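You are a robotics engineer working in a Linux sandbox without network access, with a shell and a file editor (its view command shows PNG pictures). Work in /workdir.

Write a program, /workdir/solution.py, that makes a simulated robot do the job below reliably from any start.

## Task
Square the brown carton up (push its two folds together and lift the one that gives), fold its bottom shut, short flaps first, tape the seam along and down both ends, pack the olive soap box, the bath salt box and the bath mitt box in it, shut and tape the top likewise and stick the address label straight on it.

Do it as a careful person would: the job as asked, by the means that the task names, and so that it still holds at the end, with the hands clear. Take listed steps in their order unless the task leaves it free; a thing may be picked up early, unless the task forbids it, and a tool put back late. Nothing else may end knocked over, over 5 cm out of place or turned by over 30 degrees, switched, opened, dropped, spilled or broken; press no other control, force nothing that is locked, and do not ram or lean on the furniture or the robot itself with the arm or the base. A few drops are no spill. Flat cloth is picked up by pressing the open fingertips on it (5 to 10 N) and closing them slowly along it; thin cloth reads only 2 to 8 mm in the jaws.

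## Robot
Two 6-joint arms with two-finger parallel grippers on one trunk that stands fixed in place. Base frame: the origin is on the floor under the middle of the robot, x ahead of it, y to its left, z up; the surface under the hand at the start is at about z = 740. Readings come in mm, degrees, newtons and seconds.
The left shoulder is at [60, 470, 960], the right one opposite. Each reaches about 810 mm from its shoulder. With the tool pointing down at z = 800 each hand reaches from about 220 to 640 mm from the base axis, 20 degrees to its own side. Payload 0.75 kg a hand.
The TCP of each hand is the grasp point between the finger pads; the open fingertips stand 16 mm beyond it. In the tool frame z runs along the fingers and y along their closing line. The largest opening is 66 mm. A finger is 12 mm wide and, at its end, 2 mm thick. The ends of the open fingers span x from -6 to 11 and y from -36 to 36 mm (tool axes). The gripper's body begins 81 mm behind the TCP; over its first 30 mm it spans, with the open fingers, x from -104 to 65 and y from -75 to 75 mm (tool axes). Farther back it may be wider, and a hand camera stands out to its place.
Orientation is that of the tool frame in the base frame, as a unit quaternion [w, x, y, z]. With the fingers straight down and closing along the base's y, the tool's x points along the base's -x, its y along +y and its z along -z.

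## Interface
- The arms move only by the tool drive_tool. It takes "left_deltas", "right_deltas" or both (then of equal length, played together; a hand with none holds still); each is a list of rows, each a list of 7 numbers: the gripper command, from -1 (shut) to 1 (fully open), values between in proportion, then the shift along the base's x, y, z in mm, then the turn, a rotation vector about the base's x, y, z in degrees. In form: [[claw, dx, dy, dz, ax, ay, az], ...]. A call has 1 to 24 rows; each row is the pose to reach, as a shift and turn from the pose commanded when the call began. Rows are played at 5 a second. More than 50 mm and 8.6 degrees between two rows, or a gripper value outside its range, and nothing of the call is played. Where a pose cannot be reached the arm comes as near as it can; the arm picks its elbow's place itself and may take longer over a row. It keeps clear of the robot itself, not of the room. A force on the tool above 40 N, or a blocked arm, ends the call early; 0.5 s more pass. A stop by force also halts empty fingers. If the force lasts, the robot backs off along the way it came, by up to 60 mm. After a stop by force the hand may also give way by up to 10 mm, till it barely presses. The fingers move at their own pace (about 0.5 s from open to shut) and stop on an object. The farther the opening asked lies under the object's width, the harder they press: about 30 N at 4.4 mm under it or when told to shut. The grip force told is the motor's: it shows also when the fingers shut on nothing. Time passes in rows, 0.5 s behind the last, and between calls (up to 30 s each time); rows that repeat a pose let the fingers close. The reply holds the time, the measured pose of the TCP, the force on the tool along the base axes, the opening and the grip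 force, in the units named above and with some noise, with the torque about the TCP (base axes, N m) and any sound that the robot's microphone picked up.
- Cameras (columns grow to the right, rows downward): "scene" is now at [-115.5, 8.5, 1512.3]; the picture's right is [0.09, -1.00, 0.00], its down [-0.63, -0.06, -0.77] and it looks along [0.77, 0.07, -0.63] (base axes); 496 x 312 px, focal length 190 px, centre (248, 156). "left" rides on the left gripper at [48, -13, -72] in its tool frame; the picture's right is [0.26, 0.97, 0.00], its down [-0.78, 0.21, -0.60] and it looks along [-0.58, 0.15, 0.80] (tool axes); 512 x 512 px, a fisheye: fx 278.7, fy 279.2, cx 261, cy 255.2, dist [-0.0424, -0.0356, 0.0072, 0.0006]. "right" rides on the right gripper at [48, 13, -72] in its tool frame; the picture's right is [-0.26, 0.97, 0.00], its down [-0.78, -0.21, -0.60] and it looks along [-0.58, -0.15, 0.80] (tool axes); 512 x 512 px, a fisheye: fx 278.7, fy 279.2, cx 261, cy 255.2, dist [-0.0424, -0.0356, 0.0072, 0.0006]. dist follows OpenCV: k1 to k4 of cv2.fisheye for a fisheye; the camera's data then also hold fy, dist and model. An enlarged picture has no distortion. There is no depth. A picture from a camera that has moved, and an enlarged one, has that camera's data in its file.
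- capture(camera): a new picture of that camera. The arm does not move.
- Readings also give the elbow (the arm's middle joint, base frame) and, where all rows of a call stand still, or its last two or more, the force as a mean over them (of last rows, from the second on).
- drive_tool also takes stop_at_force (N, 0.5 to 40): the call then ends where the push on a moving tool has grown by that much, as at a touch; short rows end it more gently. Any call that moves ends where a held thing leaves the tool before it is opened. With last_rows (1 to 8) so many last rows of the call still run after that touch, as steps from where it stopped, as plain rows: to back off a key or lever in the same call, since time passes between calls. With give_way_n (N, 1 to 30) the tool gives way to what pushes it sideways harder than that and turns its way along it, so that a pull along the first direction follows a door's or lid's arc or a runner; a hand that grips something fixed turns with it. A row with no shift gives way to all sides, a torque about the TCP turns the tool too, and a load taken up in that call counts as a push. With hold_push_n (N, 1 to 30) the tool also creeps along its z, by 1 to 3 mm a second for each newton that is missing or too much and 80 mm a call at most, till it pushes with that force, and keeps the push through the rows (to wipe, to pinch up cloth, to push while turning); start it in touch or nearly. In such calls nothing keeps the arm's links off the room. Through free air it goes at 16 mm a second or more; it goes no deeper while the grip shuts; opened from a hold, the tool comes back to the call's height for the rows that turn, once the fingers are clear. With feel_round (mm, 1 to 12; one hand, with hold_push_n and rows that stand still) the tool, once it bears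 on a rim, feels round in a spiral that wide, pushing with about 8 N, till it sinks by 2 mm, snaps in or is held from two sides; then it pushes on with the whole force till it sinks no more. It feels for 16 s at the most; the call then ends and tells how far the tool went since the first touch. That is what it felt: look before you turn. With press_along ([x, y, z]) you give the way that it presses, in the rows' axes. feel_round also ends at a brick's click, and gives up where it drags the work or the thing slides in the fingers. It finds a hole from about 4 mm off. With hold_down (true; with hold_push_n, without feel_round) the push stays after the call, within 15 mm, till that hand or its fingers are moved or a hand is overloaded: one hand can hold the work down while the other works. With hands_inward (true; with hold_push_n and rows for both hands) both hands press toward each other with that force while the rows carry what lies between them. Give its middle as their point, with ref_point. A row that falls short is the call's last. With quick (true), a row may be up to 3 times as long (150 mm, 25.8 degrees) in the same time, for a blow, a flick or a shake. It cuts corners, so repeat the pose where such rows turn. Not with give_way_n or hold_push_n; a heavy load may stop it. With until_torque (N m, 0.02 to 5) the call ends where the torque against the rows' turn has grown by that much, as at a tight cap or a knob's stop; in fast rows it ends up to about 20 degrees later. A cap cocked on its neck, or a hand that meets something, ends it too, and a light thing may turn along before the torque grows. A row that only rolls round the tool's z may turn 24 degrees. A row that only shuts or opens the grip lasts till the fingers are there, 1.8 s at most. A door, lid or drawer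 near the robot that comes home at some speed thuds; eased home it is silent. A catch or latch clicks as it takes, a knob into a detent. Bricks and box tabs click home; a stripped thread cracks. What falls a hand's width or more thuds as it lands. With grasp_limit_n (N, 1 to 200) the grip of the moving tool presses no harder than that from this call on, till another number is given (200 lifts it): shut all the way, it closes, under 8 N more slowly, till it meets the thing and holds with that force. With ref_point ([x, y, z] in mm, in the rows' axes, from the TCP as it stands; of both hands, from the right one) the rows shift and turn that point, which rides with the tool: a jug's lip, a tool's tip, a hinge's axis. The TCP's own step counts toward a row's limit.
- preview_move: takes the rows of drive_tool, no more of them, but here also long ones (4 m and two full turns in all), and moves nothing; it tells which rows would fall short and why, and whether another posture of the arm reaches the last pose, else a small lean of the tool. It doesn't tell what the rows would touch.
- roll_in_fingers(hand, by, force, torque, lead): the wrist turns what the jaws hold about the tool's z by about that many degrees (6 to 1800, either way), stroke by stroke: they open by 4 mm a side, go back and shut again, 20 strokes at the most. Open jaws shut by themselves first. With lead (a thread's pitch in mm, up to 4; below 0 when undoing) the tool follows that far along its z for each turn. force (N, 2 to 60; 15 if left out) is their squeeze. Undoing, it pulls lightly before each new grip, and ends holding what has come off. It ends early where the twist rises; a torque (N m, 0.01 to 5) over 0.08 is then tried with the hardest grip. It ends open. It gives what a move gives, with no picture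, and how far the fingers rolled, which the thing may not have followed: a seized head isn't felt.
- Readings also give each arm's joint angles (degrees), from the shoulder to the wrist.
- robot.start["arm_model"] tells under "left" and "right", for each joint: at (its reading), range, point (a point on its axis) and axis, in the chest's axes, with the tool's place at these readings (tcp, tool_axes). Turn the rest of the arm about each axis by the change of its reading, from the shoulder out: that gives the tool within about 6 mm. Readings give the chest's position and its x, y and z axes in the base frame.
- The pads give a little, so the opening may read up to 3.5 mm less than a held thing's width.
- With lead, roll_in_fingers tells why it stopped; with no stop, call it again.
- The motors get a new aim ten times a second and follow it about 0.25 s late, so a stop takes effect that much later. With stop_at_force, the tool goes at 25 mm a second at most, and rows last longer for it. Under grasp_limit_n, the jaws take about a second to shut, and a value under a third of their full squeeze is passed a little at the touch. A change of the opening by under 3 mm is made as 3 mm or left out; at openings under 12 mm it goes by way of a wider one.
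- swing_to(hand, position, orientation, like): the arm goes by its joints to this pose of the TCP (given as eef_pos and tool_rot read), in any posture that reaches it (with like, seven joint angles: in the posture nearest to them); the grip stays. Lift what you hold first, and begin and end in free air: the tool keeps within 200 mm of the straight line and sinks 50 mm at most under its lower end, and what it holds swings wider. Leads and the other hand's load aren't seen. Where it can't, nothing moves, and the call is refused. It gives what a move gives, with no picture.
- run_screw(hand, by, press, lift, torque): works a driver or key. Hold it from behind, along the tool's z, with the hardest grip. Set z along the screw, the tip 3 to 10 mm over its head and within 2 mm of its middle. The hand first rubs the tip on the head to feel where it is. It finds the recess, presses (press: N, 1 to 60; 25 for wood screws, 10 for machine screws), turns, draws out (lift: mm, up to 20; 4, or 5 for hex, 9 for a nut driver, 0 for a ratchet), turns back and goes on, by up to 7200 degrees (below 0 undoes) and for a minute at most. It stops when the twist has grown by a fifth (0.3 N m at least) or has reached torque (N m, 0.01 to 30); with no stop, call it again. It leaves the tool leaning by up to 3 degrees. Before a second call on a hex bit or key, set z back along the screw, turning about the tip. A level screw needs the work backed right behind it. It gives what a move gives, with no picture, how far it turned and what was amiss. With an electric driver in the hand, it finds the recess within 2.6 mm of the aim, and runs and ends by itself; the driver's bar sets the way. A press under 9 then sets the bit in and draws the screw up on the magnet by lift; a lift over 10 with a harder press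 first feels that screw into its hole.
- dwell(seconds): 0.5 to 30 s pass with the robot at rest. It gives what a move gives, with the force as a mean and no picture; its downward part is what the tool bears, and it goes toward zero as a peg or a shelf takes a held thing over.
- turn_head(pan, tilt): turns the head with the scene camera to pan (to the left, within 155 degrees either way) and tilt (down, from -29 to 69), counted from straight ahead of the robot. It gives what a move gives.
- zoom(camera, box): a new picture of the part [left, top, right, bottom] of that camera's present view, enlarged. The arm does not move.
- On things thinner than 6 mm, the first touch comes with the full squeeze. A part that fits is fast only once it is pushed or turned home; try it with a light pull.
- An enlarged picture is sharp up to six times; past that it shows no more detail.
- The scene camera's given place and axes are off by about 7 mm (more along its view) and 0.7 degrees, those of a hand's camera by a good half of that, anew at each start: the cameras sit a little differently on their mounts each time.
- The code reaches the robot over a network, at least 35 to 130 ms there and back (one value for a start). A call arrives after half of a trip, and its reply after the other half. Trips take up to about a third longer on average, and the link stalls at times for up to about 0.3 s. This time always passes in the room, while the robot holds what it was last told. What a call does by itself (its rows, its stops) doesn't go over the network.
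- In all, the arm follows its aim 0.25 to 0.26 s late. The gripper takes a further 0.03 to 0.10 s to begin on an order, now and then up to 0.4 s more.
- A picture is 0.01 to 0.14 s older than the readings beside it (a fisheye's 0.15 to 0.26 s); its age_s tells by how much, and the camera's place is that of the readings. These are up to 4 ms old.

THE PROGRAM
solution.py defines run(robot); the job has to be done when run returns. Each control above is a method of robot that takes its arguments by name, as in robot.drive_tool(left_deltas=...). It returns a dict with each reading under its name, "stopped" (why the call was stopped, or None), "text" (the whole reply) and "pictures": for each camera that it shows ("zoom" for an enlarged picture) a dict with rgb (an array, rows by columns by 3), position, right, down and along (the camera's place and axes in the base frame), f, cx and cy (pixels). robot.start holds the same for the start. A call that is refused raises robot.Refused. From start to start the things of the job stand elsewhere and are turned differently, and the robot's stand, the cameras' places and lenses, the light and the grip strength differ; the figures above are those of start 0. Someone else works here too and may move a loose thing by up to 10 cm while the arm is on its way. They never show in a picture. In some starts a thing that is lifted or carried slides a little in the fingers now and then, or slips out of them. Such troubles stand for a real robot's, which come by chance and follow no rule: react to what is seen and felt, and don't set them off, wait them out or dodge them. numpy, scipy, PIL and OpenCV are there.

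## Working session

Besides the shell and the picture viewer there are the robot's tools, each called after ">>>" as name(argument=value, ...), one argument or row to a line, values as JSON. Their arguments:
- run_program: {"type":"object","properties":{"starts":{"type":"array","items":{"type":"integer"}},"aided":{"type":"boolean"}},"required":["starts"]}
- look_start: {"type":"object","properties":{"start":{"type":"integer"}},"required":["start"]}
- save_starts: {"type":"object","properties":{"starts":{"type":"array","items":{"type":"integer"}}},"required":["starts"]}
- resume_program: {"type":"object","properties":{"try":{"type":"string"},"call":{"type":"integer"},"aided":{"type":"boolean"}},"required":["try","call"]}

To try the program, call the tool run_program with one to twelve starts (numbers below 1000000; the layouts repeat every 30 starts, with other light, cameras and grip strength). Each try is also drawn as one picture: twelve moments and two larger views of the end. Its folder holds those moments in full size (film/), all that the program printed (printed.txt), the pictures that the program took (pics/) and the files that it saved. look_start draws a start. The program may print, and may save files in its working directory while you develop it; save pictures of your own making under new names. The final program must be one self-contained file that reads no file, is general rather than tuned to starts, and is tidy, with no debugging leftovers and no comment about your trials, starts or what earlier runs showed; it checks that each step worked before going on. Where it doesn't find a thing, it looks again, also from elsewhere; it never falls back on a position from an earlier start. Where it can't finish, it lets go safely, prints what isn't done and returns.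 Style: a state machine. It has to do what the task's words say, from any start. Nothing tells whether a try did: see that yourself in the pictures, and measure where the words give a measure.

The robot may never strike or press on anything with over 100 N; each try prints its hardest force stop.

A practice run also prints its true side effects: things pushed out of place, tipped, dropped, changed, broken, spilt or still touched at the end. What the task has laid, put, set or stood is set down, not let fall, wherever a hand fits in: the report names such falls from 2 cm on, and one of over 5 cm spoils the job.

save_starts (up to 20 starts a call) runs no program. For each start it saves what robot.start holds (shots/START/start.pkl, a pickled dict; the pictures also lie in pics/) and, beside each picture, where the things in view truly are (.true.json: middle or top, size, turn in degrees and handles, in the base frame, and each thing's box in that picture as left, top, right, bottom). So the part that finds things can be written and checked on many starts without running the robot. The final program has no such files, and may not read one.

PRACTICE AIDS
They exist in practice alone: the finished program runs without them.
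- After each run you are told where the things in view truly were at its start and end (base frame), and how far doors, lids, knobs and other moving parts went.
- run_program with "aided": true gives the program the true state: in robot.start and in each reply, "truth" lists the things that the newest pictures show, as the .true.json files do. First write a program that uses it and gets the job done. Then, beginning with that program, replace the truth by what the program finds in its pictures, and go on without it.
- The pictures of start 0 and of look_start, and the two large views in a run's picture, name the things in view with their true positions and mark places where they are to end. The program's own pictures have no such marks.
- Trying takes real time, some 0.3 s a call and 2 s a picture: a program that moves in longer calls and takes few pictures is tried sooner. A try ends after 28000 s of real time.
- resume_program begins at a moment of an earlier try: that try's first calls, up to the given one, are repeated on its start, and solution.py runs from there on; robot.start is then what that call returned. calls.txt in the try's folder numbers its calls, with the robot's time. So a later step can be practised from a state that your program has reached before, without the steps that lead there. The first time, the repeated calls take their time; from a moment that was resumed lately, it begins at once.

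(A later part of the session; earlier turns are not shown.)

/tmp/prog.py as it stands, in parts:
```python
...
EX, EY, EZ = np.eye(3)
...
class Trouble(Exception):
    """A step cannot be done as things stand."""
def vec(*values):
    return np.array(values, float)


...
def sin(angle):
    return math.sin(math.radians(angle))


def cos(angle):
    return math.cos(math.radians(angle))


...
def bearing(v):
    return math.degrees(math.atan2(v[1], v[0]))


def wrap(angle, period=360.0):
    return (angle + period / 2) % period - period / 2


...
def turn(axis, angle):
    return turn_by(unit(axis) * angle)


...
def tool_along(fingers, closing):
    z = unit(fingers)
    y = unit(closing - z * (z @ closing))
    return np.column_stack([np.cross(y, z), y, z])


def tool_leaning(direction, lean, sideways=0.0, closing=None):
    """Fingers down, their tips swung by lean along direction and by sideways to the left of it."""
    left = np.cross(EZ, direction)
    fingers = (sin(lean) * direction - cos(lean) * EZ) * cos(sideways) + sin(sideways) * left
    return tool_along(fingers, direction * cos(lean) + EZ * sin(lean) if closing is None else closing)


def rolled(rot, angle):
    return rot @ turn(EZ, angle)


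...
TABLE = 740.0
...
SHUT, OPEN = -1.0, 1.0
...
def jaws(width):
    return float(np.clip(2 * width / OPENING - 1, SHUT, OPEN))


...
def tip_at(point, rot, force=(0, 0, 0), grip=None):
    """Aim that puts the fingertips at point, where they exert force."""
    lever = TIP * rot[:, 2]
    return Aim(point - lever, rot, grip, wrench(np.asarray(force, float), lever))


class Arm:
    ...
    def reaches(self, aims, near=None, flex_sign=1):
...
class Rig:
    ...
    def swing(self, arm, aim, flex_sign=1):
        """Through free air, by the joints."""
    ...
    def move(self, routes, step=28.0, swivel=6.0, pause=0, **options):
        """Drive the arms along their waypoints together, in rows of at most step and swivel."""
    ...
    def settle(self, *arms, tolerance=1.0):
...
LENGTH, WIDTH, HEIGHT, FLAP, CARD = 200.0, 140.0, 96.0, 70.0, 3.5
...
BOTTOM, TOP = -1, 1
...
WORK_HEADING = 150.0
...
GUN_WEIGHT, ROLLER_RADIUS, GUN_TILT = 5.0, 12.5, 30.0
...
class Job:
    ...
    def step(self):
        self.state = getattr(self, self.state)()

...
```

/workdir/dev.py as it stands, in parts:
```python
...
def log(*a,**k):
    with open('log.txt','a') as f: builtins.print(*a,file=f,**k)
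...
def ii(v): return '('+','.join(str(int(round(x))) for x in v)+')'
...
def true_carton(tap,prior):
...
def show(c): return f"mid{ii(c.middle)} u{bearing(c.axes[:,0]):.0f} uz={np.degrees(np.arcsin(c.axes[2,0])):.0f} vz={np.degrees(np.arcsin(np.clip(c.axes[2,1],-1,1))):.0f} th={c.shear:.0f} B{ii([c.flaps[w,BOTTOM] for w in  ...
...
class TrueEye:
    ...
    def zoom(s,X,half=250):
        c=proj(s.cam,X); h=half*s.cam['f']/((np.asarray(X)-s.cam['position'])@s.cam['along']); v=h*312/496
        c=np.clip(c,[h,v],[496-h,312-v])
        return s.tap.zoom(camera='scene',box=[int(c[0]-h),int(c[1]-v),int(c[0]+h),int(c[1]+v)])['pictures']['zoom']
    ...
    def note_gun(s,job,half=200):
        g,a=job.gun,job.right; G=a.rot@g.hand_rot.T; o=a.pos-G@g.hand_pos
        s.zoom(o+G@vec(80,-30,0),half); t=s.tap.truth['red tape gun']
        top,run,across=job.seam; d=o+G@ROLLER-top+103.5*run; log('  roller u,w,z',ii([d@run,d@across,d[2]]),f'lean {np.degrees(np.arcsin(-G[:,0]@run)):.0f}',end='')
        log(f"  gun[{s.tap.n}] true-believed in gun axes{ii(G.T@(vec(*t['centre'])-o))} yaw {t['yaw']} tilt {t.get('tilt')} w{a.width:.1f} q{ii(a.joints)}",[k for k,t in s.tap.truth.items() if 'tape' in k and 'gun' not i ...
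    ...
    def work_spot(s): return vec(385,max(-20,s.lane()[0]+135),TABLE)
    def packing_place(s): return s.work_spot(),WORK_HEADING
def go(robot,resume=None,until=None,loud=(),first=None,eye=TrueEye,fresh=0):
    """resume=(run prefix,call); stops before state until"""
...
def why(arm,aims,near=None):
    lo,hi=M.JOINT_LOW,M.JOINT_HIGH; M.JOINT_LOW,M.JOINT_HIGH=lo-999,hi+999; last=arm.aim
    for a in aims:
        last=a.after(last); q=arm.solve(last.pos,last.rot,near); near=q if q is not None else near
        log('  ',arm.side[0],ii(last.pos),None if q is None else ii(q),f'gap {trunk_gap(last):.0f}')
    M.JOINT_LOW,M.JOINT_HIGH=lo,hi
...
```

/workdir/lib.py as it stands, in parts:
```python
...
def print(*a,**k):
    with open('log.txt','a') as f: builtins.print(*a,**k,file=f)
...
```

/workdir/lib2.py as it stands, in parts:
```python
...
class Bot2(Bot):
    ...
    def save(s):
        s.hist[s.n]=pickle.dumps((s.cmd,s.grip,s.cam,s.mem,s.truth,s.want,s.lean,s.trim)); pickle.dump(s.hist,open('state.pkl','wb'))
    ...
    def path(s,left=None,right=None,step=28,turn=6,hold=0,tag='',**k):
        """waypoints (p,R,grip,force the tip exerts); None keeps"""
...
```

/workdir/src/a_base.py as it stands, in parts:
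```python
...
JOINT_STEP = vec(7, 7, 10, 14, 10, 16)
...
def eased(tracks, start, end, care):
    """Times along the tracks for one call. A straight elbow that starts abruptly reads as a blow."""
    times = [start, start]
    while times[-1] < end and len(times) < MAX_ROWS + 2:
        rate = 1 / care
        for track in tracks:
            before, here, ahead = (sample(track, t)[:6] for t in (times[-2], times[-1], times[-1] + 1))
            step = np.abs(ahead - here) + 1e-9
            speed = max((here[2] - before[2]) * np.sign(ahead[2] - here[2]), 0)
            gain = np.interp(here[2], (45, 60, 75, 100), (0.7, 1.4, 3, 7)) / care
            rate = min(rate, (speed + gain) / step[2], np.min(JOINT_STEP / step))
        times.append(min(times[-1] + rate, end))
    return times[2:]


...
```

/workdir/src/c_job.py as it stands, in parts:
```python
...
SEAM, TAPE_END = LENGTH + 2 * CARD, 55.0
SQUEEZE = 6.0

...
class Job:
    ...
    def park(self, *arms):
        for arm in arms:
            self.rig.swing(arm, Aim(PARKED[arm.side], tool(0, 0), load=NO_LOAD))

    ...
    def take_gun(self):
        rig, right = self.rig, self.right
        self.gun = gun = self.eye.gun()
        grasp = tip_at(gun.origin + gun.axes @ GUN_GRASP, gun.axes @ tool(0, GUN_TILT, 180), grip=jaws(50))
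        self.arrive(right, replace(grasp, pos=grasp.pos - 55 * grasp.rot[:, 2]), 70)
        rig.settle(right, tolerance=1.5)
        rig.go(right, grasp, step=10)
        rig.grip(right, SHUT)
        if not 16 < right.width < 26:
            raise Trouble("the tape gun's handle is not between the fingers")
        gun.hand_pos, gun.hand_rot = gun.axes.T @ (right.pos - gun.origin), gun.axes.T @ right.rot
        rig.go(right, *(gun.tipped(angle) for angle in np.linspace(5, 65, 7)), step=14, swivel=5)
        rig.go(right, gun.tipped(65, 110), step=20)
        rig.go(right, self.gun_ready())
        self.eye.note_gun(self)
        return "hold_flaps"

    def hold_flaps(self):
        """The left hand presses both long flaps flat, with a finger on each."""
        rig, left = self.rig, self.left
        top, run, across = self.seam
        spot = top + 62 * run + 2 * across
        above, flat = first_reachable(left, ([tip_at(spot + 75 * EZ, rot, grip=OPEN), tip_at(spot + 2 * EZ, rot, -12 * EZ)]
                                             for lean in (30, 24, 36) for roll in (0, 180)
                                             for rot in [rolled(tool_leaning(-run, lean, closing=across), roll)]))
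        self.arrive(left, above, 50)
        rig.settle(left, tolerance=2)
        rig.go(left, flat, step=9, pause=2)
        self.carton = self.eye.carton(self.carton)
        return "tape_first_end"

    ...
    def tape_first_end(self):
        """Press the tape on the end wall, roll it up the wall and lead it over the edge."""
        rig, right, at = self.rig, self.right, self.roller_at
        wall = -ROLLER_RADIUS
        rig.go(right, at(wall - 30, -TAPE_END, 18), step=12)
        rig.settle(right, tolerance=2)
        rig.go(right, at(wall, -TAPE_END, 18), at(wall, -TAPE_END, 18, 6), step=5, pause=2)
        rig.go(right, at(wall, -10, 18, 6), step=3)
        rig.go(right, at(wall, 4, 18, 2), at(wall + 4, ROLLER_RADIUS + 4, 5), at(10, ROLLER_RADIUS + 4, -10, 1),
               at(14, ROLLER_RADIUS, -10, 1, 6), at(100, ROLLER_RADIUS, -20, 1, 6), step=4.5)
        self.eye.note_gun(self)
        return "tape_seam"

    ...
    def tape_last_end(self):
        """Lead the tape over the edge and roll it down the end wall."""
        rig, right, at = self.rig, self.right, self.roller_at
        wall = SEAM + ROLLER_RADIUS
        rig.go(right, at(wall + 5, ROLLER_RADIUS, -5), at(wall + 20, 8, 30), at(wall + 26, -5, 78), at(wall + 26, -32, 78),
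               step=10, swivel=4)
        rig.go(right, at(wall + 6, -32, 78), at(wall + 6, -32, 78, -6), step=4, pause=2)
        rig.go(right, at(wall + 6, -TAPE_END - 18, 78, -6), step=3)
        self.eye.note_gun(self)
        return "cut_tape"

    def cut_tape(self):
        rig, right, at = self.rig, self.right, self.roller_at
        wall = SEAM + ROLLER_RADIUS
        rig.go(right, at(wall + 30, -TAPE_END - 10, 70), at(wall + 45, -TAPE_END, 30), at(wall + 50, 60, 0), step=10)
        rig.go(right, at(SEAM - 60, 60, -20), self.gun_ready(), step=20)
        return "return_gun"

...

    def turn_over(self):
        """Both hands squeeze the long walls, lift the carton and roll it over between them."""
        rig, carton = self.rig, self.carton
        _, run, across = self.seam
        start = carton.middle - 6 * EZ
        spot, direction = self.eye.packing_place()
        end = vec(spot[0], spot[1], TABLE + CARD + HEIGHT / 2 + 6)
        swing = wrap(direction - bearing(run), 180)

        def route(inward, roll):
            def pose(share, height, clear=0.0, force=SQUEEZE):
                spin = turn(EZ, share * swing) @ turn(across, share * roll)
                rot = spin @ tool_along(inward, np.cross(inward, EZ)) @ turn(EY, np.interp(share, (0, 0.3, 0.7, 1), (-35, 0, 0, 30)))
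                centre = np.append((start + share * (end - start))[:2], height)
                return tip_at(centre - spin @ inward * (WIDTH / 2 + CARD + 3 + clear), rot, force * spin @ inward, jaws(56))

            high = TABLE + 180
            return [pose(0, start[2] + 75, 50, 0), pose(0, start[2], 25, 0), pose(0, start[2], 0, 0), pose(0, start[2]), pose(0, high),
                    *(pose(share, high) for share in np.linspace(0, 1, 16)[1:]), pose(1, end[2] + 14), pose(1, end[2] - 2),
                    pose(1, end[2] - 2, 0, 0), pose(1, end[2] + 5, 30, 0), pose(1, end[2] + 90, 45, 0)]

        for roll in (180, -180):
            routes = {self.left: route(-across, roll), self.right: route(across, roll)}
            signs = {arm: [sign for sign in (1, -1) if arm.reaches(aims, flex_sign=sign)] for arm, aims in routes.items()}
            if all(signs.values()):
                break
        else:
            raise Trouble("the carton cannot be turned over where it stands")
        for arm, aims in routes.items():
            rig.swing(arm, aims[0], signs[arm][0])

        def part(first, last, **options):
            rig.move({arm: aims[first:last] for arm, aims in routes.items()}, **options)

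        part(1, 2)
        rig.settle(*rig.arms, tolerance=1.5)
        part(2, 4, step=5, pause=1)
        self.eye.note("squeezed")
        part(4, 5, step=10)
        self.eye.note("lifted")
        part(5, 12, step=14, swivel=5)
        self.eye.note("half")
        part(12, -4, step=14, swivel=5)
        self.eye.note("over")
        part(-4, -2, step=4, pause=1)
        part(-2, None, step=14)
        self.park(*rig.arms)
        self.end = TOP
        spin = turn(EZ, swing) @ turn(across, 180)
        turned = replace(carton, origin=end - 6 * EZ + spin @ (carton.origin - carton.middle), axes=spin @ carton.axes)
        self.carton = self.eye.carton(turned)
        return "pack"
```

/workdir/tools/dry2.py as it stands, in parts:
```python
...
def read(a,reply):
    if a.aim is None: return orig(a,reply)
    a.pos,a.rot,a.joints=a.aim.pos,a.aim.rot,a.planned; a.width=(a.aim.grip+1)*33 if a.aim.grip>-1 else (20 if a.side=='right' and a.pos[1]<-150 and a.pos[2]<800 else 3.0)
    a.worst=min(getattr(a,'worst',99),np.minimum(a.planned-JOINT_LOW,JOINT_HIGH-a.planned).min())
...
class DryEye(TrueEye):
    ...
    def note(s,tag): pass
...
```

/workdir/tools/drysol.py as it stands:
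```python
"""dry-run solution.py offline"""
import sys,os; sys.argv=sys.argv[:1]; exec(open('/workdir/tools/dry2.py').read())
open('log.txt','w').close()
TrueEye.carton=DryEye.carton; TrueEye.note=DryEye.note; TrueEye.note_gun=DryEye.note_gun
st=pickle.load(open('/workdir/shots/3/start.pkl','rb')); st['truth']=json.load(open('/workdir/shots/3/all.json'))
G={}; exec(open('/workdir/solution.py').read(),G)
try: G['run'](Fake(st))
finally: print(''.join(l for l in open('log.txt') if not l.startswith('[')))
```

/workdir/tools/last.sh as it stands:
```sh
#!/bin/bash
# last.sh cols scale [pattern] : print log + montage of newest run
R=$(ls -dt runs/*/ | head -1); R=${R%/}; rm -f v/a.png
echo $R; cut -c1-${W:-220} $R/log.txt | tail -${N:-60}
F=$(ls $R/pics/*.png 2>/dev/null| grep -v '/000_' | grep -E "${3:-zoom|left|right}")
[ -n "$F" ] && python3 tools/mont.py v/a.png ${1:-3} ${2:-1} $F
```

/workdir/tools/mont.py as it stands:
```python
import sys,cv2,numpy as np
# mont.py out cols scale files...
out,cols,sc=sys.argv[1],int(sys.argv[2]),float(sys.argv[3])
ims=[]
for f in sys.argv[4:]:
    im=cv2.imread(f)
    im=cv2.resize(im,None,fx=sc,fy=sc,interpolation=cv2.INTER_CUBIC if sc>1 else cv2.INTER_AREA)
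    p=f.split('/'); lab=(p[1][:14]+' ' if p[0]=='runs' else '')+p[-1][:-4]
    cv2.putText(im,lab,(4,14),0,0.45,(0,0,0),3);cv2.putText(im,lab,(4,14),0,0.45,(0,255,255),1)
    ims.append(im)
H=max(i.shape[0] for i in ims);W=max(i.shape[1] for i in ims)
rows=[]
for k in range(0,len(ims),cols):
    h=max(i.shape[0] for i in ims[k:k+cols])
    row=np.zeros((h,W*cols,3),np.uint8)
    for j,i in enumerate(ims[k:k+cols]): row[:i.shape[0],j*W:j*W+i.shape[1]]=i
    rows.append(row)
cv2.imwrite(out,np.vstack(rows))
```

>>> resume_program(
  try="061_start3",
  call=194,
  aided=true,
)

```text
start 3: the program ran to its end; ended at 420 s after 42 calls; force stops 0; side effects: none; picture: runs/063_start3/film.png
truly, at the start (base frame, mm): olive soap box middle [395.0, 375.0, 776.0], turned -132.0 degrees; brown carton inside top [439.0, 23.0, 813.0], turned -89.0 degrees; bath salt box middle [426.0, 293.0, 781.0], turned -132.0 degrees; bath mitt box middle [507.0, 267.0, 779.0], turned -132.0 degrees; address label middle [475.0, -552.0, 815.0], turned -69.0 degrees; brown carton back bottom flap middle [400.0, -118.0, 751.0], turned to 0.0 degrees (shut 90.0, open 0.0); brown carton back wall middle [484.0, -116.0, 751.0], turned to 178.0 degrees (shut 90.0, open 0.0); brown carton front bottom flap middle [397.0, 22.0, 742.0], turned to 0.0 degrees (shut 90.0, open 0.0); brown carton left bottom flap middle [400.0, 52.0, 748.0], turned to 0.0 degrees (shut 90.0, open 0.0); brown carton left wall middle [480.0, 54.0, 748.0], turned to 2.0 degrees (shut 90.0, open 0.0); brown carton back top flap middle [568.0, -114.0, 751.0], turned to 0.0 degrees (shut 90.0, open 0.0); red tape gun middle [432.0, -338.0, 769.0], turned -8.0 degrees; gift board middle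 [439.0, 308.0, 744.0], turned -132.0 degrees; brown carton front top flap middle [565.0, 26.0, 742.0], turned to 0.0 degrees (shut 90.0, open 0.0); brown carton left top flap middle [560.0, 56.0, 748.0], turned to 0.0 degrees (shut 90.0, open 0.0)
truly, at the end (base frame, mm): brown carton middle [330.0, -95.0, 859.0], turned -27.0 degrees; olive soap box middle [395.0, 375.0, 776.0], turned -132.0 degrees; brown carton inside top [363.0, -31.0, 901.0], turned -27.0 degrees; bath salt box middle [426.0, 293.0, 781.0], turned -132.0 degrees; bath mitt box middle [507.0, 267.0, 779.0], turned -132.0 degrees; address label middle [475.0, -552.0, 815.0], turned -69.0 degrees; brown carton back wall middle [401.0, 30.0, 859.0], turned to 92.4 degrees (shut 90.0, open 0.0); brown carton front top flap middle [330.0, -95.0, 775.0], turned to 0.3 degrees (shut 90.0, open 0.0); brown carton front bottom flap middle [346.0, -63.0, 907.0], turned to 90.2 degrees (shut 90.0, open 0.0); brown carton back top flap middle [400.0, 30.0, 775.0], turned to 0.8 degrees (shut 90.0, open 0.0); brown carton back bottom flap middle [384.0, -2.0, 907.0], turned to 90.2 degrees (shut 90.0, open 0.0); brown carton right bottom flap middle [425.0, -61.0, 903.0], turned to 89.9 degrees (shut 90.0, open 0.0); brown carton right wall middle [456.0, -79.0, 859.0], turned to 87.6 degrees (shut 90.0, open 0.0); brown carton left bottom flap middle [306.0, -4.0, 903.0], turned to 89.9 degrees (shut 90.0, open 0.0); brown carton right top flap middle [456.0, -79.0, 779.0], turned to -0.0 degrees (shut 90.0, open 0.0); brown carton left wall middle [275.0, 14.0, 859.0], turned to 87.6 degrees (shut 90.0, open 0.0)
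truly, parts that move: brown carton back bottom flap turns from 90 (shut) to 0 (open) degrees: 0 at the start, 0 to 90.3 on the way, 90.2 at the end; brown carton back wall turns from 90 (shut) to 0 (open) degrees: 178 at the start, 92.4 to 178 on the way, 92.4 at the end; brown carton front bottom flap turns from 90 (shut) to 0 (open) degrees: 0 at the start, 0 to 90.3 on the way, 90.2 at the end; brown carton left bottom flap turns from 90 (shut) to 0 (open) degrees: 0 at the start, 0 to 90 on the way, 89.9 at the end; brown carton left wall turns from 90 (shut) to 0 (open) degrees: 2 at the start, 2 to 87.6 on the way, 87.6 at the end; brown carton back top flap turns from 90 (shut) to 0 (open) degrees: 0 at the start, 0 to 1.1 on the way, 0.8 at the end; brown carton front top flap turns from 90 (shut) to 0 (open) degrees: 0 at the start, 0 to 2 on the way, 0.3 at the end; brown carton left top flap turns from 90 (shut) to 0 (open) degrees: 0 at the start, 0 to 0 on the way, 0 at the end
```

```bash
cd /workdir && W=190 N=50 tools/last.sh 4 0.8
```

```text
runs/063_start3
== turn_over @194
dip30 g56 F6 mid(374,-33,858) u-27 uz=0 vz=-90 th=88 B(90,90,90,90) T(2,0,1,0) tips (410,32,855) (338,-98,852) gap 148.9
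 up mid(374,-33,859) u-28 uz=0 vz=-90 th=88 B(90,90,90,90) T(2,0,1,0) tips (410,32,872) (338,-98,868) gap 148.7
 wait mid(375,-33,858) u-28 uz=0 vz=-90 th=88 B(90,90,90,90) T(1,0,1,0) tips (410,32,872) (338,-98,869) gap 148.6
dip5 g56 F6 mid(375,-33,858) u-29 uz=0 vz=-90 th=88 B(90,90,90,90) T(1,0,1,0) tips (408,33,852) (340,-98,852) gap 147.8
 up mid(374,-33,874) u-28 uz=-0 vz=-90 th=88 B(90,90,90,90) T(1,0,1,0) tips (405,33,867) (339,-99,867) gap 147.3
 wait mid(374,-34,874) u-28 uz=-0 vz=-90 th=88 B(90,90,90,90) T(1,0,1,0) tips (405,32,868) (339,-99,867) gap 147.0
dip5 g0 F6 mid(373,-33,858) u-28 uz=0 vz=-90 th=88 B(90,90,90,90) T(0,0,1,0) tips (408,31,852) (340,-99,852) gap 146.5
 up mid(372,-33,873) u-27 uz=0 vz=-89 th=88 B(90,90,90,90) T(0,0,1,0) tips (405,31,867) (341,-100,866) gap 145.9
 wait mid(372,-33,874) u-27 uz=0 vz=-89 th=88 B(90,90,90,90) T(0,0,1,0) tips (405,31,868) (340,-100,867) gap 145.9
dip5 g56 F8.5 mid(371,-30,858) u-27 uz=-0 vz=-90 th=88 B(90,90,90,90) T(0,0,1,0) tips (409,32,851) (339,-97,851) gap 147.4
 up mid(368,-31,875) u-27 uz=0 vz=-89 th=88 B(90,90,90,90) T(0,0,1,0) tips (406,32,870) (336,-97,866) gap 147.1
 wait mid(368,-31,875) u-27 uz=0 vz=-88 th=88 B(90,90,90,90) T(0,0,1,0) tips (406,32,871) (336,-98,866) gap 147.0
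```

```bash
cd /workdir && cat > solution.py <<'EOF'
import sys; sys.path.insert(0,'/workdir')
from dev import *
def run(robot):
    s=go(robot,resume=('061',194),until='turn_over'); rig,left,right=s.rig,s.left,s.right; c=s.carton
    top,run,across=s.seam; start=c.middle-6*EZ
    def poses(h,clear,F,dip,roll,g):
        return {arm:tip_at(start+h*EZ-inward*(WIDTH/2+CARD+3+clear),tool_along(inward,-np.cross(inward,EZ))@turn(EY,dip)@turn(EZ,roll),F*inward,jaws(g)) for arm,inward in ((left,-across),(right,across))}
    def see(tag):
        s.eye.zoom(start,200); d=true_carton(rig.robot,c); r=rig.robot.last
        log(tag,show(d)[:40],'tips',ii(left.tip),ii(right.tip),'gap',round((left.tip-right.tip)@across,1))
    for roll,g,dips in ((0,56,(12,18,24)),(90,0,(15,30,45)),(180,56,(15,22))):
        for arm,a in poses(75,50,0,30,roll,g).items():
            rig.swing(arm,a,[k for k in (-1,1) if arm.reaches([a]+[poses(0,15,0,d,roll,g)[arm] for d in dips],flex_sign=k)][0])
        for dip in dips:
            rig.move(poses(0,15,0,dip,roll,g),pause=2); rig.move(poses(0,0,0,dip,roll,g),step=5)
            rig.move(poses(0,0,6,dip,roll,g),pause=2)
            rig.move(poses(18,0,6,dip,roll,g),step=4,pause=3); see(f'roll{roll} dip{dip}')
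            rig.move(poses(0,0,6,dip,roll,g),step=4)
            rig.move(poses(0,15,0,dip,roll,g),step=5)
        rig.move(poses(75,50,0,30,roll,g))
EOF
python3 tools/drysol.py 2>&1| tail -9
```

```text
roll0 dip12 mid(375,-32,858) u-28 uz=0 vz=-90 th=88  tips (411,36,870) (339,-100,870) gap 153.0
roll0 dip18 mid(375,-32,858) u-28 uz=0 vz=-90 th=88  tips (411,36,870) (339,-100,870) gap 153.0
roll0 dip24 mid(375,-32,858) u-28 uz=0 vz=-90 th=88  tips (411,36,870) (339,-100,870) gap 153.0
roll90 dip15 mid(375,-32,858) u-28 uz=0 vz=-90 th=88  tips (411,36,870) (339,-100,870) gap 153.0
roll90 dip30 mid(375,-32,858) u-28 uz=0 vz=-90 th=88  tips (411,36,870) (339,-100,870) gap 153.0
roll90 dip45 mid(375,-32,858) u-28 uz=0 vz=-90 th=88  tips (411,36,870) (339,-100,870) gap 153.0
roll180 dip15 mid(375,-32,858) u-28 uz=0 vz=-90 th=88  tips (411,36,870) (339,-100,870) gap 153.0
roll180 dip22 mid(375,-32,858) u-28 uz=0 vz=-90 th=88  tips (411,36,870) (339,-100,870) gap 153.0
```

>>> resume_program(
  try="061_start3",
  call=194,
  aided=true,
)

```text
start 3: the program ran to its end; ended at 464 s after 65 calls; force stops 0; side effects: none; picture: runs/064_start3/film.png
truly, at the start (base frame, mm): olive soap box middle [395.0, 375.0, 776.0], turned -132.0 degrees; brown carton inside top [439.0, 23.0, 813.0], turned -89.0 degrees; bath salt box middle [426.0, 293.0, 781.0], turned -132.0 degrees; bath mitt box middle [507.0, 267.0, 779.0], turned -132.0 degrees; address label middle [475.0, -552.0, 815.0], turned -69.0 degrees; brown carton back bottom flap middle [400.0, -118.0, 751.0], turned to 0.0 degrees (shut 90.0, open 0.0); brown carton back wall middle [484.0, -116.0, 751.0], turned to 178.0 degrees (shut 90.0, open 0.0); brown carton front bottom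 flap middle [397.0, 22.0, 742.0], turned to 0.0 degrees (shut 90.0, open 0.0); brown carton left bottom flap middle [400.0, 52.0, 748.0], turned to 0.0 degrees (shut 90.0, open 0.0); brown carton left wall middle [480.0, 54.0, 748.0], turned to 2.0 degrees (shut 90.0, open 0.0); brown carton back top flap middle [568.0, -114.0, 751.0], turned to 0.0 degrees (shut 90.0, open 0.0); red tape gun middle [432.0, -338.0, 769.0], turned -8.0 degrees; gift board middle [439.0, 308.0, 744.0], turned -132.0 degrees; brown carton front top flap middle [565.0, 26.0, 742.0], turned to 0.0 degrees (shut 90.0, open 0.0); brown carton left top flap middle [560.0, 56.0, 748.0], turned to 0.0 degrees (shut 90.0, open 0.0)
truly, at the end (base frame, mm): brown carton middle [328.0, -91.0, 859.0], turned -28.0 degrees; olive soap box middle [395.0, 375.0, 776.0], turned -132.0 degrees; brown carton inside top [363.0, -27.0, 901.0], turned -28.0 degrees; bath salt box middle [426.0, 293.0, 781.0], turned -132.0 degrees; bath mitt box middle [507.0, 267.0, 779.0], turned -132.0 degrees; address label middle [475.0, -552.0, 815.0], turned -69.0 degrees; brown carton back wall middle [402.0, 33.0, 859.0], turned to 92.5 degrees (shut 90.0, open 0.0); brown carton front bottom flap middle [345.0, -59.0, 907.0], turned to 90.2 degrees (shut 90.0, open 0.0); brown carton back bottom flap middle [385.0, 2.0, 907.0], turned to 90.2 degrees (shut 90.0, open 0.0); brown carton right bottom flap middle [424.0, -59.0, 903.0], turned to 89.8 degrees (shut 90.0, open 0.0); brown carton left bottom flap middle [306.0, 2.0, 903.0], turned to 89.8 degrees (shut 90.0, open 0.0); brown carton front top flap middle [329.0, -90.0, 775.0], turned to 0.6 degrees (shut 90.0, open 0.0); brown carton back top flap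 middle [402.0, 33.0, 775.0], turned to 0.6 degrees (shut 90.0, open 0.0); brown carton right wall middle [455.0, -77.0, 859.0], turned to 87.5 degrees (shut 90.0, open 0.0); brown carton left wall middle [276.0, 20.0, 859.0], turned to 87.5 degrees (shut 90.0, open 0.0); brown carton left top flap middle [276.0, 20.0, 779.0], turned to 0.0 degrees (shut 90.0, open 0.0)
truly, parts that move: brown carton back bottom flap turns from 90 (shut) to 0 (open) degrees: 0 at the start, 0 to 90.3 on the way, 90.2 at the end; brown carton back wall turns from 90 (shut) to 0 (open) degrees: 178 at the start, 92.4 to 178 on the way, 92.5 at the end; brown carton front bottom flap turns from 90 (shut) to 0 (open) degrees: 0 at the start, 0 to 90.3 on the way, 90.2 at the end; brown carton left bottom flap turns from 90 (shut) to 0 (open) degrees: 0 at the start, 0 to 90 on the way, 89.8 at the end; brown carton left wall turns from 90 (shut) to 0 (open) degrees: 2 at the start, 2 to 87.6 on the way, 87.5 at the end; brown carton back top flap turns from 90 (shut) to 0 (open) degrees: 0 at the start, 0 to 1.1 on the way, 0.6 at the end; brown carton front top flap turns from 90 (shut) to 0 (open) degrees: 0 at the start, 0 to 2 on the way, 0.6 at the end; brown carton left top flap turns from 90 (shut) to 0 (open) degrees: 0 at the start, 0 to 0 on the way, 0 at the end
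```

```bash
cd /workdir && W=190 N=50 tools/last.sh 4 0.8
```

```text
runs/064_start3
== turn_over @194
roll0 dip12 mid(372,-33,873) u-28 uz=0 vz=-89 th=88  tips (408,32,870) (338,-98,866) gap 147.5
roll0 dip18 mid(372,-32,867) u-28 uz=-0 vz=-83 th=88 tips (407,33,869) (338,-99,868) gap 148.4
roll0 dip24 mid(370,-31,858) u-28 uz=0 vz=-90 th=88  tips (410,33,871) (339,-98,869) gap 148.4
roll90 dip15 mid(369,-33,874) u-29 uz=0 vz=-89 th=88  tips (406,31,871) (339,-100,868) gap 146.4
roll90 dip30 mid(368,-31,858) u-28 uz=0 vz=-90 th=88  tips (409,31,871) (340,-99,870) gap 146.9
roll90 dip45 mid(368,-32,874) u-28 uz=1 vz=-88 th=88  tips (408,32,872) (340,-101,866) gap 148.9
roll180 dip15 mid(368,-27,873) u-28 uz=0 vz=-90 th=88  tips (411,35,868) (339,-100,867) gap 153.1
roll180 dip22 mid(366,-25,858) u-27 uz=0 vz=-90 th=88  tips (414,36,872) (338,-99,868) gap 155.7
```

```bash
cd /workdir && python3 - <<'EOF'
s=open('src/c_job.py').read()
a=s.index("    def turn_over(self):")
s=s[:a]+'''    def turn_over(self):
        """Both hands squeeze the long walls near the open end, lift the carton and roll it over between them."""
        rig, carton = self.rig, self.carton
        _, run, across = self.seam
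        start = carton.middle - SQUEEZE_OFFSET * EZ
        spot, direction = self.eye.packing_place()
        end = vec(spot[0], spot[1], TABLE + CARD + HEIGHT / 2 + SQUEEZE_OFFSET + 5)
        swing = wrap(direction - bearing(run), 180)

        def route(inward, roll):
            def pose(share, height, clear=0.0, force=SQUEEZE, dip=8):
                toward = turn(EZ, share * swing) @ inward
                rot = rolled(tool_leaning(toward, 90 - dip), 90 * np.sign(inward @ across) + (share - 0.5) * roll * (inward @ across))
                rot = rolled(tool_along(rot[:, 2], np.cross(EZ, toward)), (share - 0.5) * roll * (inward @ across))
                centre = np.append((start + share * (end - start))[:2], height)
                return tip_at(centre - toward * (WIDTH / 2 + CARD + clear), rot, force * toward, SHUT)

            high = TABLE + 170
            return [pose(0, start[2] + 90, 35, 0, 25), pose(0, start[2], 20, 0), pose(0, start[2], 0, 0), pose(0, start[2]),
                    pose(0, high), *(pose(share, high) for share in np.linspace(0, 1, 16)[1:]), pose(1, end[2] + 14),
                    pose(1, end[2]), pose(1, end[2], 0, 0), pose(1, end[2] + 5, 22, 0), pose(1, end[2] + 110, 35, 0, 25)]

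        for roll in (180, -180):
            routes = {self.left: route(-across, roll), self.right: route(across, roll)}
            signs = {arm: [sign for sign in (1, -1) if arm.reaches(aims, flex_sign=sign)] for arm, aims in routes.items()}
            if all(signs.values()):
                break
        else:
            [why(arm, aims[1:-4:3]) for arm, aims in routes.items()]
            raise Trouble("the carton cannot be turned over where it stands")
        for arm, aims in routes.items():
            rig.swing(arm, aims[0], signs[arm][0])

        def part(first, last, **options):
            rig.move({arm: aims[first:last] for arm, aims in routes.items()}, **options)

        part(1, 2, step=16)
        rig.settle(*rig.arms, tolerance=2)
        part(2, 4, step=5, pause=1)
        part(4, 5, step=10)
        self.eye.note("lifted")
        part(5, 12, step=14)
        self.eye.note("half")
        part(12, -4, step=14)
        self.eye.note("over")
        part(-4, -2, step=4, pause=1)
        part(-2, None, step=14)
        self.park(*rig.arms)
        self.end = TOP
        spin = turn(EZ, swing) @ turn(across, 180)
        middle = vec(spot[0], spot[1], TABLE + CARD + HEIGHT / 2)
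        self.carton = self.eye.carton(replace(carton, origin=middle + spin @ (carton.origin - carton.middle), axes=spin @ carton.axes))
        return "pack"
'''
s=s.replace("                rot = rolled(tool_leaning(toward, 90 - dip), 90 * np.sign(inward @ across) + (share - 0.5) * roll * (inward @ across))\n                rot = rolled(tool_along(rot[:, 2], np.cross(EZ, toward)),","                rot = rolled(tool_along(cos(dip) * toward - sin(dip) * EZ, np.cross(EZ, toward)),")
s=s.replace("SQUEEZE = 6.0","SQUEEZE, SQUEEZE_OFFSET = 6.5, 29.0")
open('src/c_job.py','w').write(s)
EOF
cat > solution.py <<'EOF'
import sys; sys.path.insert(0,'/workdir')
from dev import *
def run(robot):
    s=go(robot,resume=('061',194),until='pack',loud=('turn_over',))
    s.eye.zoom(s.carton.middle,130)
EOF
python3 tools/drysol.py | tail -20;  U=pack python3 tools/dry2.py 0 8 14 19 | cut -c1-200
```

```text
== turn_over @194
   l (426,65,831) (27,60,72,83,86,-41) gap 241
   l (417,47,912) (29,49,75,84,85,-34) gap 237
   l (420,49,912) (29,50,74,83,85,-70) gap 239
   l (422,51,912) (28,50,73,83,86,-105) gap 223
   l (425,53,912) (28,51,72,83,87,-141) gap 219
   l (427,55,912) (28,51,71,82,87,-176) gap 230
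   l (430,57,912) (27,52,70,82,88,148) gap 219
   r (324,-129,831) (44,38,141,162,81,-90) gap 30
   r (333,-111,912) (46,20,141,162,63,-84) gap 87
   r (335,-108,912) (46,20,140,163,63,-120) gap 87
   r (336,-106,912) (47,20,140,164,62,-156) gap 87
   r (338,-103,912) (47,20,139,165,62,167) gap 78
   r (339,-100,912) (48,20,139,165,62,131) gap 76
   r (340,-97,912) (48,21,138,166,61,95) gap 71
!! Trouble('the carton cannot be turned over where it stands') ['step:519', 'turn_over:958']

0 == turn_over @146 !! slide_flat r41 !! raise_flap r39 !! fold_short_flaps r50 !! fold_near_flap r47 !! take_gun r60 gap8 !! tape_first_end r63 !! tape_last_end r37 gap-1 !! cut_tape r44 !! return_gu
8 == turn_over @146 !! slide_flat l45 !! raise_flap l41 !! make_room l46 !! square l48 !! fold_near_flap l46 !! tape_last_end gap-1 !! Trouble('the carton cannot be turned over where it stands') ['ste
14 == turn_over @146 !! fold_near_flap l46 !! tape_last_end gap-1 !! Trouble('the carton cannot be turned over where it stands') ['step:519', 'turn_over:958']
19 == turn_over @146 !! slide_flat r35 !! fold_near_flap l46 !! tape_last_end gap-1 !! Trouble('the carton cannot be turned over where it stands') ['step:519', 'turn_over:958']
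```

```bash
cd /workdir && sed -i 's/\[why(arm, aims\[1:-4:3\]) for arm, aims in routes.items()\]/[why(arm, aims[:5]+aims[-6:], arm.solve(aims[0].pos, aims[0].rot, flex_sign=-1)) for arm, aims in routes.items()]/' src/c_job.py && python3 tools/drysol.py | tail -24
```

```text
   l (433,77,926) (27,42,74,-113,-80,156) gap 264
   l (426,65,831) (27,60,72,-97,-86,139) gap 241
   l (417,47,831) (29,60,72,-95,-84,139) gap 231
   l (417,47,831) (29,60,72,-95,-84,139) gap 231
   l (417,47,912) (29,49,75,-96,-85,146) gap 237
   l (430,57,912) (27,52,70,-98,-88,-32) gap 219
   l (430,57,842) (27,61,67,-98,-87,-38) gap 200
   l (430,57,828) (27,63,66,-98,-87,-39) gap 199
   l (430,57,828) (27,63,66,-98,-87,-39) gap 199
   l (441,76,833) (25,62,66,-99,-89,-39) gap 210
   l (447,87,942) (25,43,68,-115,-85,-22) gap 259
   r (318,-141,926) (44,2,143,-30,-33,108) gap 92
   r (324,-129,831) (44,38,141,-18,-81,90) gap 30
   r (333,-111,831) (46,38,137,-17,-77,91) gap 39
   r (333,-111,831) (46,38,137,-17,-77,91) gap 39
   r (333,-111,912) (46,20,141,-18,-63,96) gap 87
   r (340,-97,912) (48,21,138,-14,-61,-85) gap 71
   r (340,-97,842) (48,36,135,-12,-74,-88) gap 13
   r (340,-97,828) (48,39,134,-12,-76,-89) gap 6
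   r (340,-97,828) (48,39,134,-12,-76,-89) gap 6
   r (329,-116,833) (47,38,139,-13,-79,-89) gap -1
   r (323,-127,942) (47,1,140,-26,-28,-72) gap 105
!! Trouble('the carton cannot be turned over where it stands') ['step:519', 'turn_over:958']
```

```bash
cd /workdir && python3 - <<'EOF'
s=open('dev.py').read()
s=s.replace("def packing_place(s): return s.work_spot(),WORK_HEADING","def packing_place(s): return vec(385,-10,TABLE),162")
open('dev.py','w').write(s)
s=open('src/a_base.py').read()
s=s.replace("""            gain = np.interp(here[2], (45, 60, 75, 100), (0.7, 1.4, 3, 7)) / care
            rate = min(rate, (speed + gain) / step[2], np.min(JOINT_STEP / step))""","""            top_speed = np.interp(here[2], (45, 60, 75, 100), (1.2, 2.4, 4.5, 10)) / care
            rate = min(rate, min(speed + top_speed / 2, top_speed) / step[2], np.min(JOINT_STEP / step))""")
open('src/a_base.py','w').write(s)
EOF
python3 tools/drysol.py | tail -24
```

```text
== turn_over @194
== pack @206
```

>>> resume_program(
  try="061_start3",
  call=194,
  aided=true,
)

```text
start 3: the program ran to its end; ended at 407 s after 20 calls; force stops 0; side effects: none; picture: runs/065_start3/film.png
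truly, at the start (base frame, mm): olive soap box middle [395.0, 375.0, 776.0], turned -132.0 degrees; brown carton inside top [439.0, 23.0, 813.0], turned -89.0 degrees; bath salt box middle [426.0, 293.0, 781.0], turned -132.0 degrees; bath mitt box middle [507.0, 267.0, 779.0], turned -132.0 degrees; address label middle [475.0, -552.0, 815.0], turned -69.0 degrees; brown carton back bottom flap middle [400.0, -118.0, 751.0], turned to 0.0 degrees (shut 90.0, open 0.0); brown carton back wall middle [484.0, -116.0, 751.0], turned to 178.0 degrees (shut 90.0, open 0.0); brown carton front bottom flap middle [397.0, 22.0, 742.0], turned to 0.0 degrees (shut 90.0, open 0.0); brown carton left bottom flap middle [400.0, 52.0, 748.0], turned to 0.0 degrees (shut 90.0, open 0.0); brown carton left wall middle [480.0, 54.0, 748.0], turned to 2.0 degrees (shut 90.0, open 0.0); brown carton back top flap middle [568.0, -114.0, 751.0], turned to 0.0 degrees (shut 90.0, open 0.0); red tape gun middle [432.0, -338.0, 769.0], turned -8.0 degrees; gift board middle [439.0, 308.0, 744.0], turned -132.0 degrees; brown carton front top flap middle [565.0, 26.0, 742.0], turned to 0.0 degrees (shut 90.0, open 0.0); brown carton left top flap middle [560.0, 56.0, 748.0], turned to 0.0 degrees (shut 90.0, open 0.0)
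truly, at the end (base frame, mm): brown carton middle [386.0, -84.0, 790.0], turned 169.0 degrees; olive soap box middle [395.0, 375.0, 776.0], turned -132.0 degrees; brown carton inside top [400.0, -14.0, 748.0], turned 169.0 degrees; bath salt box middle [426.0, 293.0, 781.0], turned -132.0 degrees; bath mitt box middle [507.0, 267.0, 779.0], turned -132.0 degrees; address label middle [475.0, -552.0, 815.0], turned -69.0 degrees; label feeder middle [511.0, -538.0, 777.0], turned -69.0 degrees
truly, parts that move: brown carton back bottom flap turns from 90 (shut) to 0 (open) degrees: 0 at the start, 0 to 90.3 on the way, 90.3 at the end; brown carton back wall turns from 90 (shut) to 0 (open) degrees: 178 at the start, 92.4 to 178 on the way, 92.5 at the end; brown carton front bottom flap turns from 90 (shut) to 0 (open) degrees: 0 at the start, 0 to 90.3 on the way, 90.2 at the end; brown carton left bottom flap turns from 90 (shut) to 0 (open) degrees: 0 at the start, 0 to 90 on the way, 89.9 at the end; brown carton left wall turns from 90 (shut) to 0 (open) degrees: 2 at the start, 2 to 87.6 on the way, 87.5 at the end; brown carton back top flap turns from 90 (shut) to 0 (open) degrees: 0 at the start, 0 to 1.1 on the way, 1.1 at the end; brown carton front top flap turns from 90 (shut) to 0 (open) degrees: 0 at the start, 0 to 2 on the way, 1 at the end; brown carton left top flap turns from 90 (shut) to 0 (open) degrees: 0 at the start, 0 to 0 on the way, 0 at the end
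```

```bash
cd /workdir && W=190 N=50 tools/last.sh 4 0.8
```

```text
runs/065_start3
== turn_over @194
[195] swing L p(431,74,926) e[-2.1 -2.3  0.2] F(-11,4,2) w65.9 
[196] swing R p(318,-141,926) e[0.2 0.1 0.1] F(0,1,4) w49.7 
[197] drive L p(427,64,833) e[ 0.2 -0.1  1.9] F(-10,5,5) w0.0 R p(325,-129,831) e[ 1.5 -0.3 -0.3] F(-1,-3,6) w0.0 
[198] drive L p(419,46,833) e[ 1.7 -0.9  1.4] F(0,12,2) w0.0 R p(334,-111,831) e[ 1.  -0.  -0.5] F(-8,-12,-3) w0.0 
[199] drive L p(417,46,911) e[-0.  -0.9 -0.8] F(14,0,-6) w0.0 R p(334,-111,910) e[ 0.4 -0.1 -2.5] F(1,-3,-9) w0.0 
  lifted[200] mid(375,-32,937) u-27 uz=-0 vz=-90 th=88 B(90,90,90,90) T(1,0,1,0) err 1 n11
[201] drive L p(413,58,911) e[-2.3 -2.7 -0.8] F(14,3,-6) w0.0 R p(346,-106,911) e[ 2.  -2.5 -0.9] F(-7,-12,2) w0.0 
  half[202] mid(359,-16,907) u-64 uz=82 vz=-6 th=88 B(90,90,90,90) T(1,0,1,0) err 2 n11
[203] drive L p(413,74,912) e[ 0.4 -1.2 70.1] F(12,4,-6) w0.0 R p(356,-94,912) e[-1.2  0.6 69.8] F(-7,-12,2) w0.0 
[204] drive L p(413,74,843) e[ 0.6 -0.7  1.1] F(-5,12,4) w0.0 R p(358,-95,842) e[ 0.1  0.1 -0.2] F(-6,-10,5) w0.0 
  over[205] mid(392,-11,811) u10 uz=-1 vz=-85 th=88 B(90,90,90,90) T(1,0,1,0) err 206 n11
[206] drive L p(412,76,827) e[-0.3  0.7 -1.1] F(-8,3,5) w0.0 R p(358,-95,826) e[ 1.1 -0.4 -1.6] F(1,1,4) w0.0 
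[207] drive L p(422,108,942) e[-1.1  1.4 -0.5] F(1,1,-5) w0.0 R p(347,-127,941) e[ 0.1  0.3 -1.2] F(1,0,-7) w0.0 
[208] swing L p(249,648,1095) e[-1.  -1.9 -5.3] F(2,0,-5) w0.0 
[209] swing R p(249,-648,1103) e[-1.3  1.7  3.4] F(-3,4,-4) w0.0 
  look[213] mid(405,-15,790) u163 uz=-0 vz=90 th=88 B(90,90,90,90) T(3,0,1,0) err 0 n1
== pack @213
```

View /workdir/v/a.png

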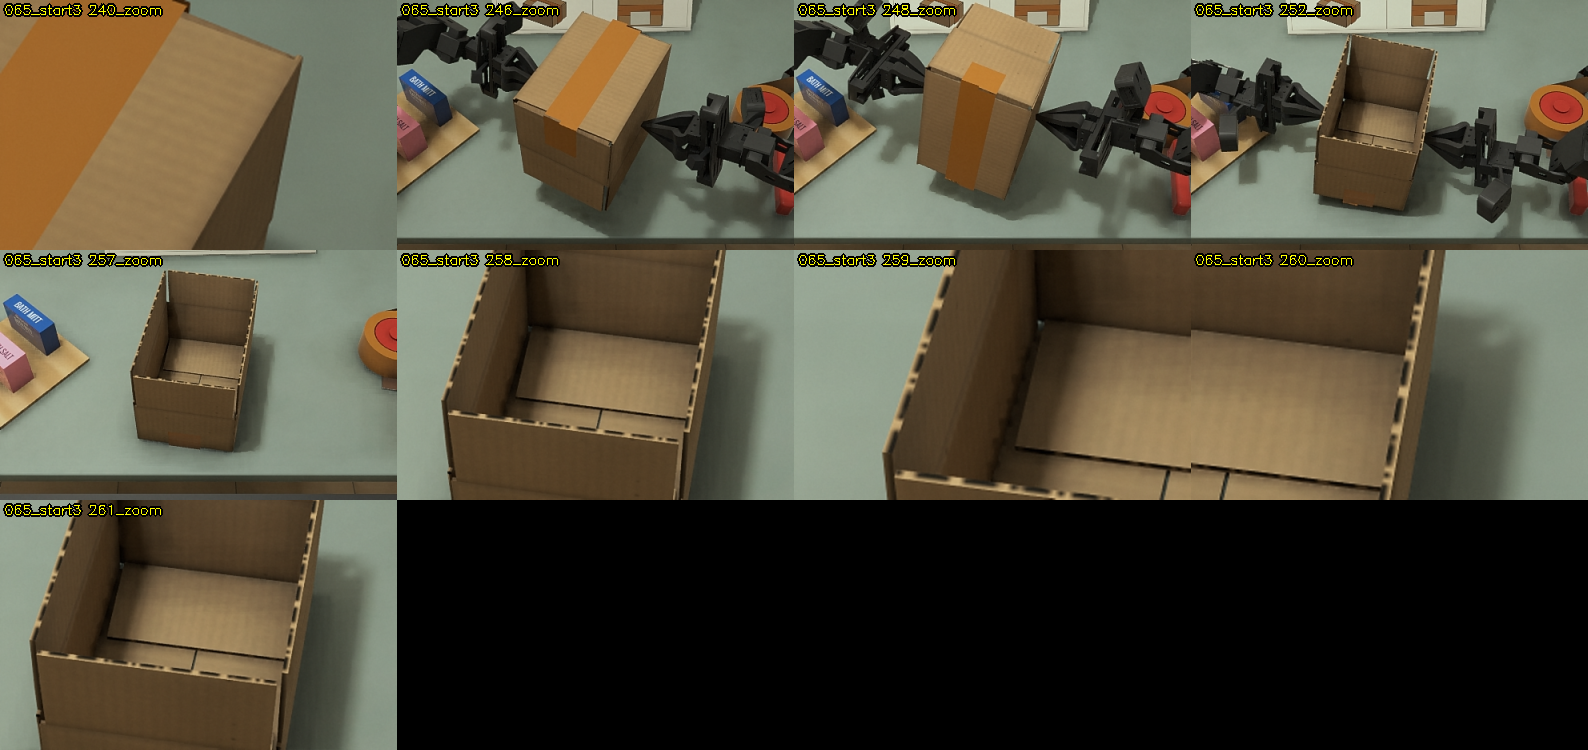

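```bash
cd /workdir; python3 -c "
from PIL import Image
for r in ('058','059'):
    im=Image.open(f'runs/{r}_start3/film.png'); print(im.size)
a=Image.open('runs/058_start3/film.png'); w,h=a.size
a.resize((w*2//3,h*2//3)).save('v/b.png')"
```

```text
(1280, 1000)
(1280, 1000)
```

View /workdir/v/b.png

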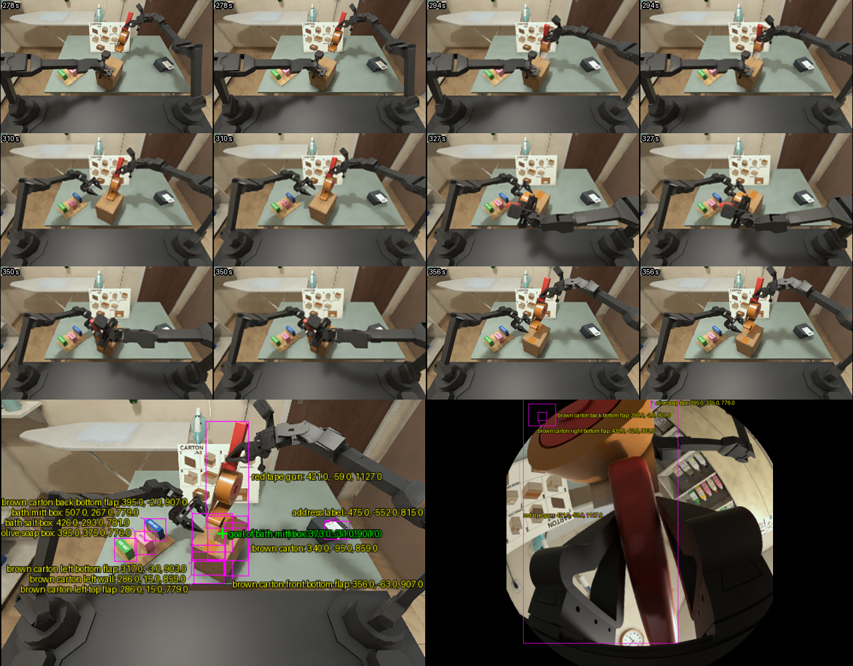

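```bash
cd /workdir && python3 - <<'EOF'
s=open('src/c_job.py').read()
a=s.index("        rig.go(right, at(wall - 30, -TAPE_END, 18), step=12)"); b=s.index("        self.eye.note_gun(self)\n        return \"tape_seam\"")
s=s[:a]+'''        rig.go(right, at(wall - 30, -TAPE_END, 3), step=12)
        rig.settle(right, tolerance=2)
        rig.go(right, at(wall, -TAPE_END, 3), at(wall, -TAPE_END, 3, 6), step=5, pause=2)
        for height in (-45, -35, -25, -15, -5):
            rig.go(right, at(wall, height, 3, 6), step=3)
        rig.go(right, at(wall, 4, 3, 2), at(wall + 4, ROLLER_RADIUS + 4, 0), at(10, ROLLER_RADIUS + 4, -5, 1),
               at(14, ROLLER_RADIUS, -5, 1, 6), at(85, ROLLER_RADIUS, -15, 1, 6), step=4.5)
'''+s[b:]
s=s.replace("spot = top + 62 * run + 2 * across","spot = top + 45 * run + 2 * across")
a=s.index("        rig.go(right, at(wall + 5, ROLLER_RADIUS, -5)"); b=s.index("        self.eye.note_gun(self)\n        return \"cut_tape\"")
s=s[:a]+'''        lean = 67
        rig.go(right, at(wall + 5, ROLLER_RADIUS, -5), at(wall + 20, 8, 30), at(wall + 26, -5, lean), at(wall + 26, -28, lean),
               step=10, swivel=4)
        rig.go(right, at(wall + 6, -28, lean), at(wall + 6, -28, lean, -7), step=4, pause=2)
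        for height in (-38, -48, -58, -68):
            rig.go(right, at(wall + 6, height, lean, -7), step=3)
'''+s[b:]
s=s.replace("at(wall + 30, -TAPE_END - 10, 70)","at(wall + 30, -TAPE_END - 10, 62)")
open('src/c_job.py','w').write(s)
EOF
cat > solution.py <<'EOF'
import sys; sys.path.insert(0,'/workdir')
from dev import *
def run(robot):
    s=go(robot,resume=('052',152),until='pack',loud=('tape_first_end','tape_last_end'))
EOF
python3 tools/drysol.py | tail -14
```

```text
== hold_flaps @152
== tape_first_end @155
  gun q (34,13,85,52,40,-48) gap 354
!! tape_first_end r53
== tape_seam @163
  gun q (53,4,95,29,25,-23) gap 298
== tape_last_end @170
  gun q (102,40,83,-92,66,51) gap 48
== cut_tape @177
== return_gun @180
== turn_over @191
== pack @203
```

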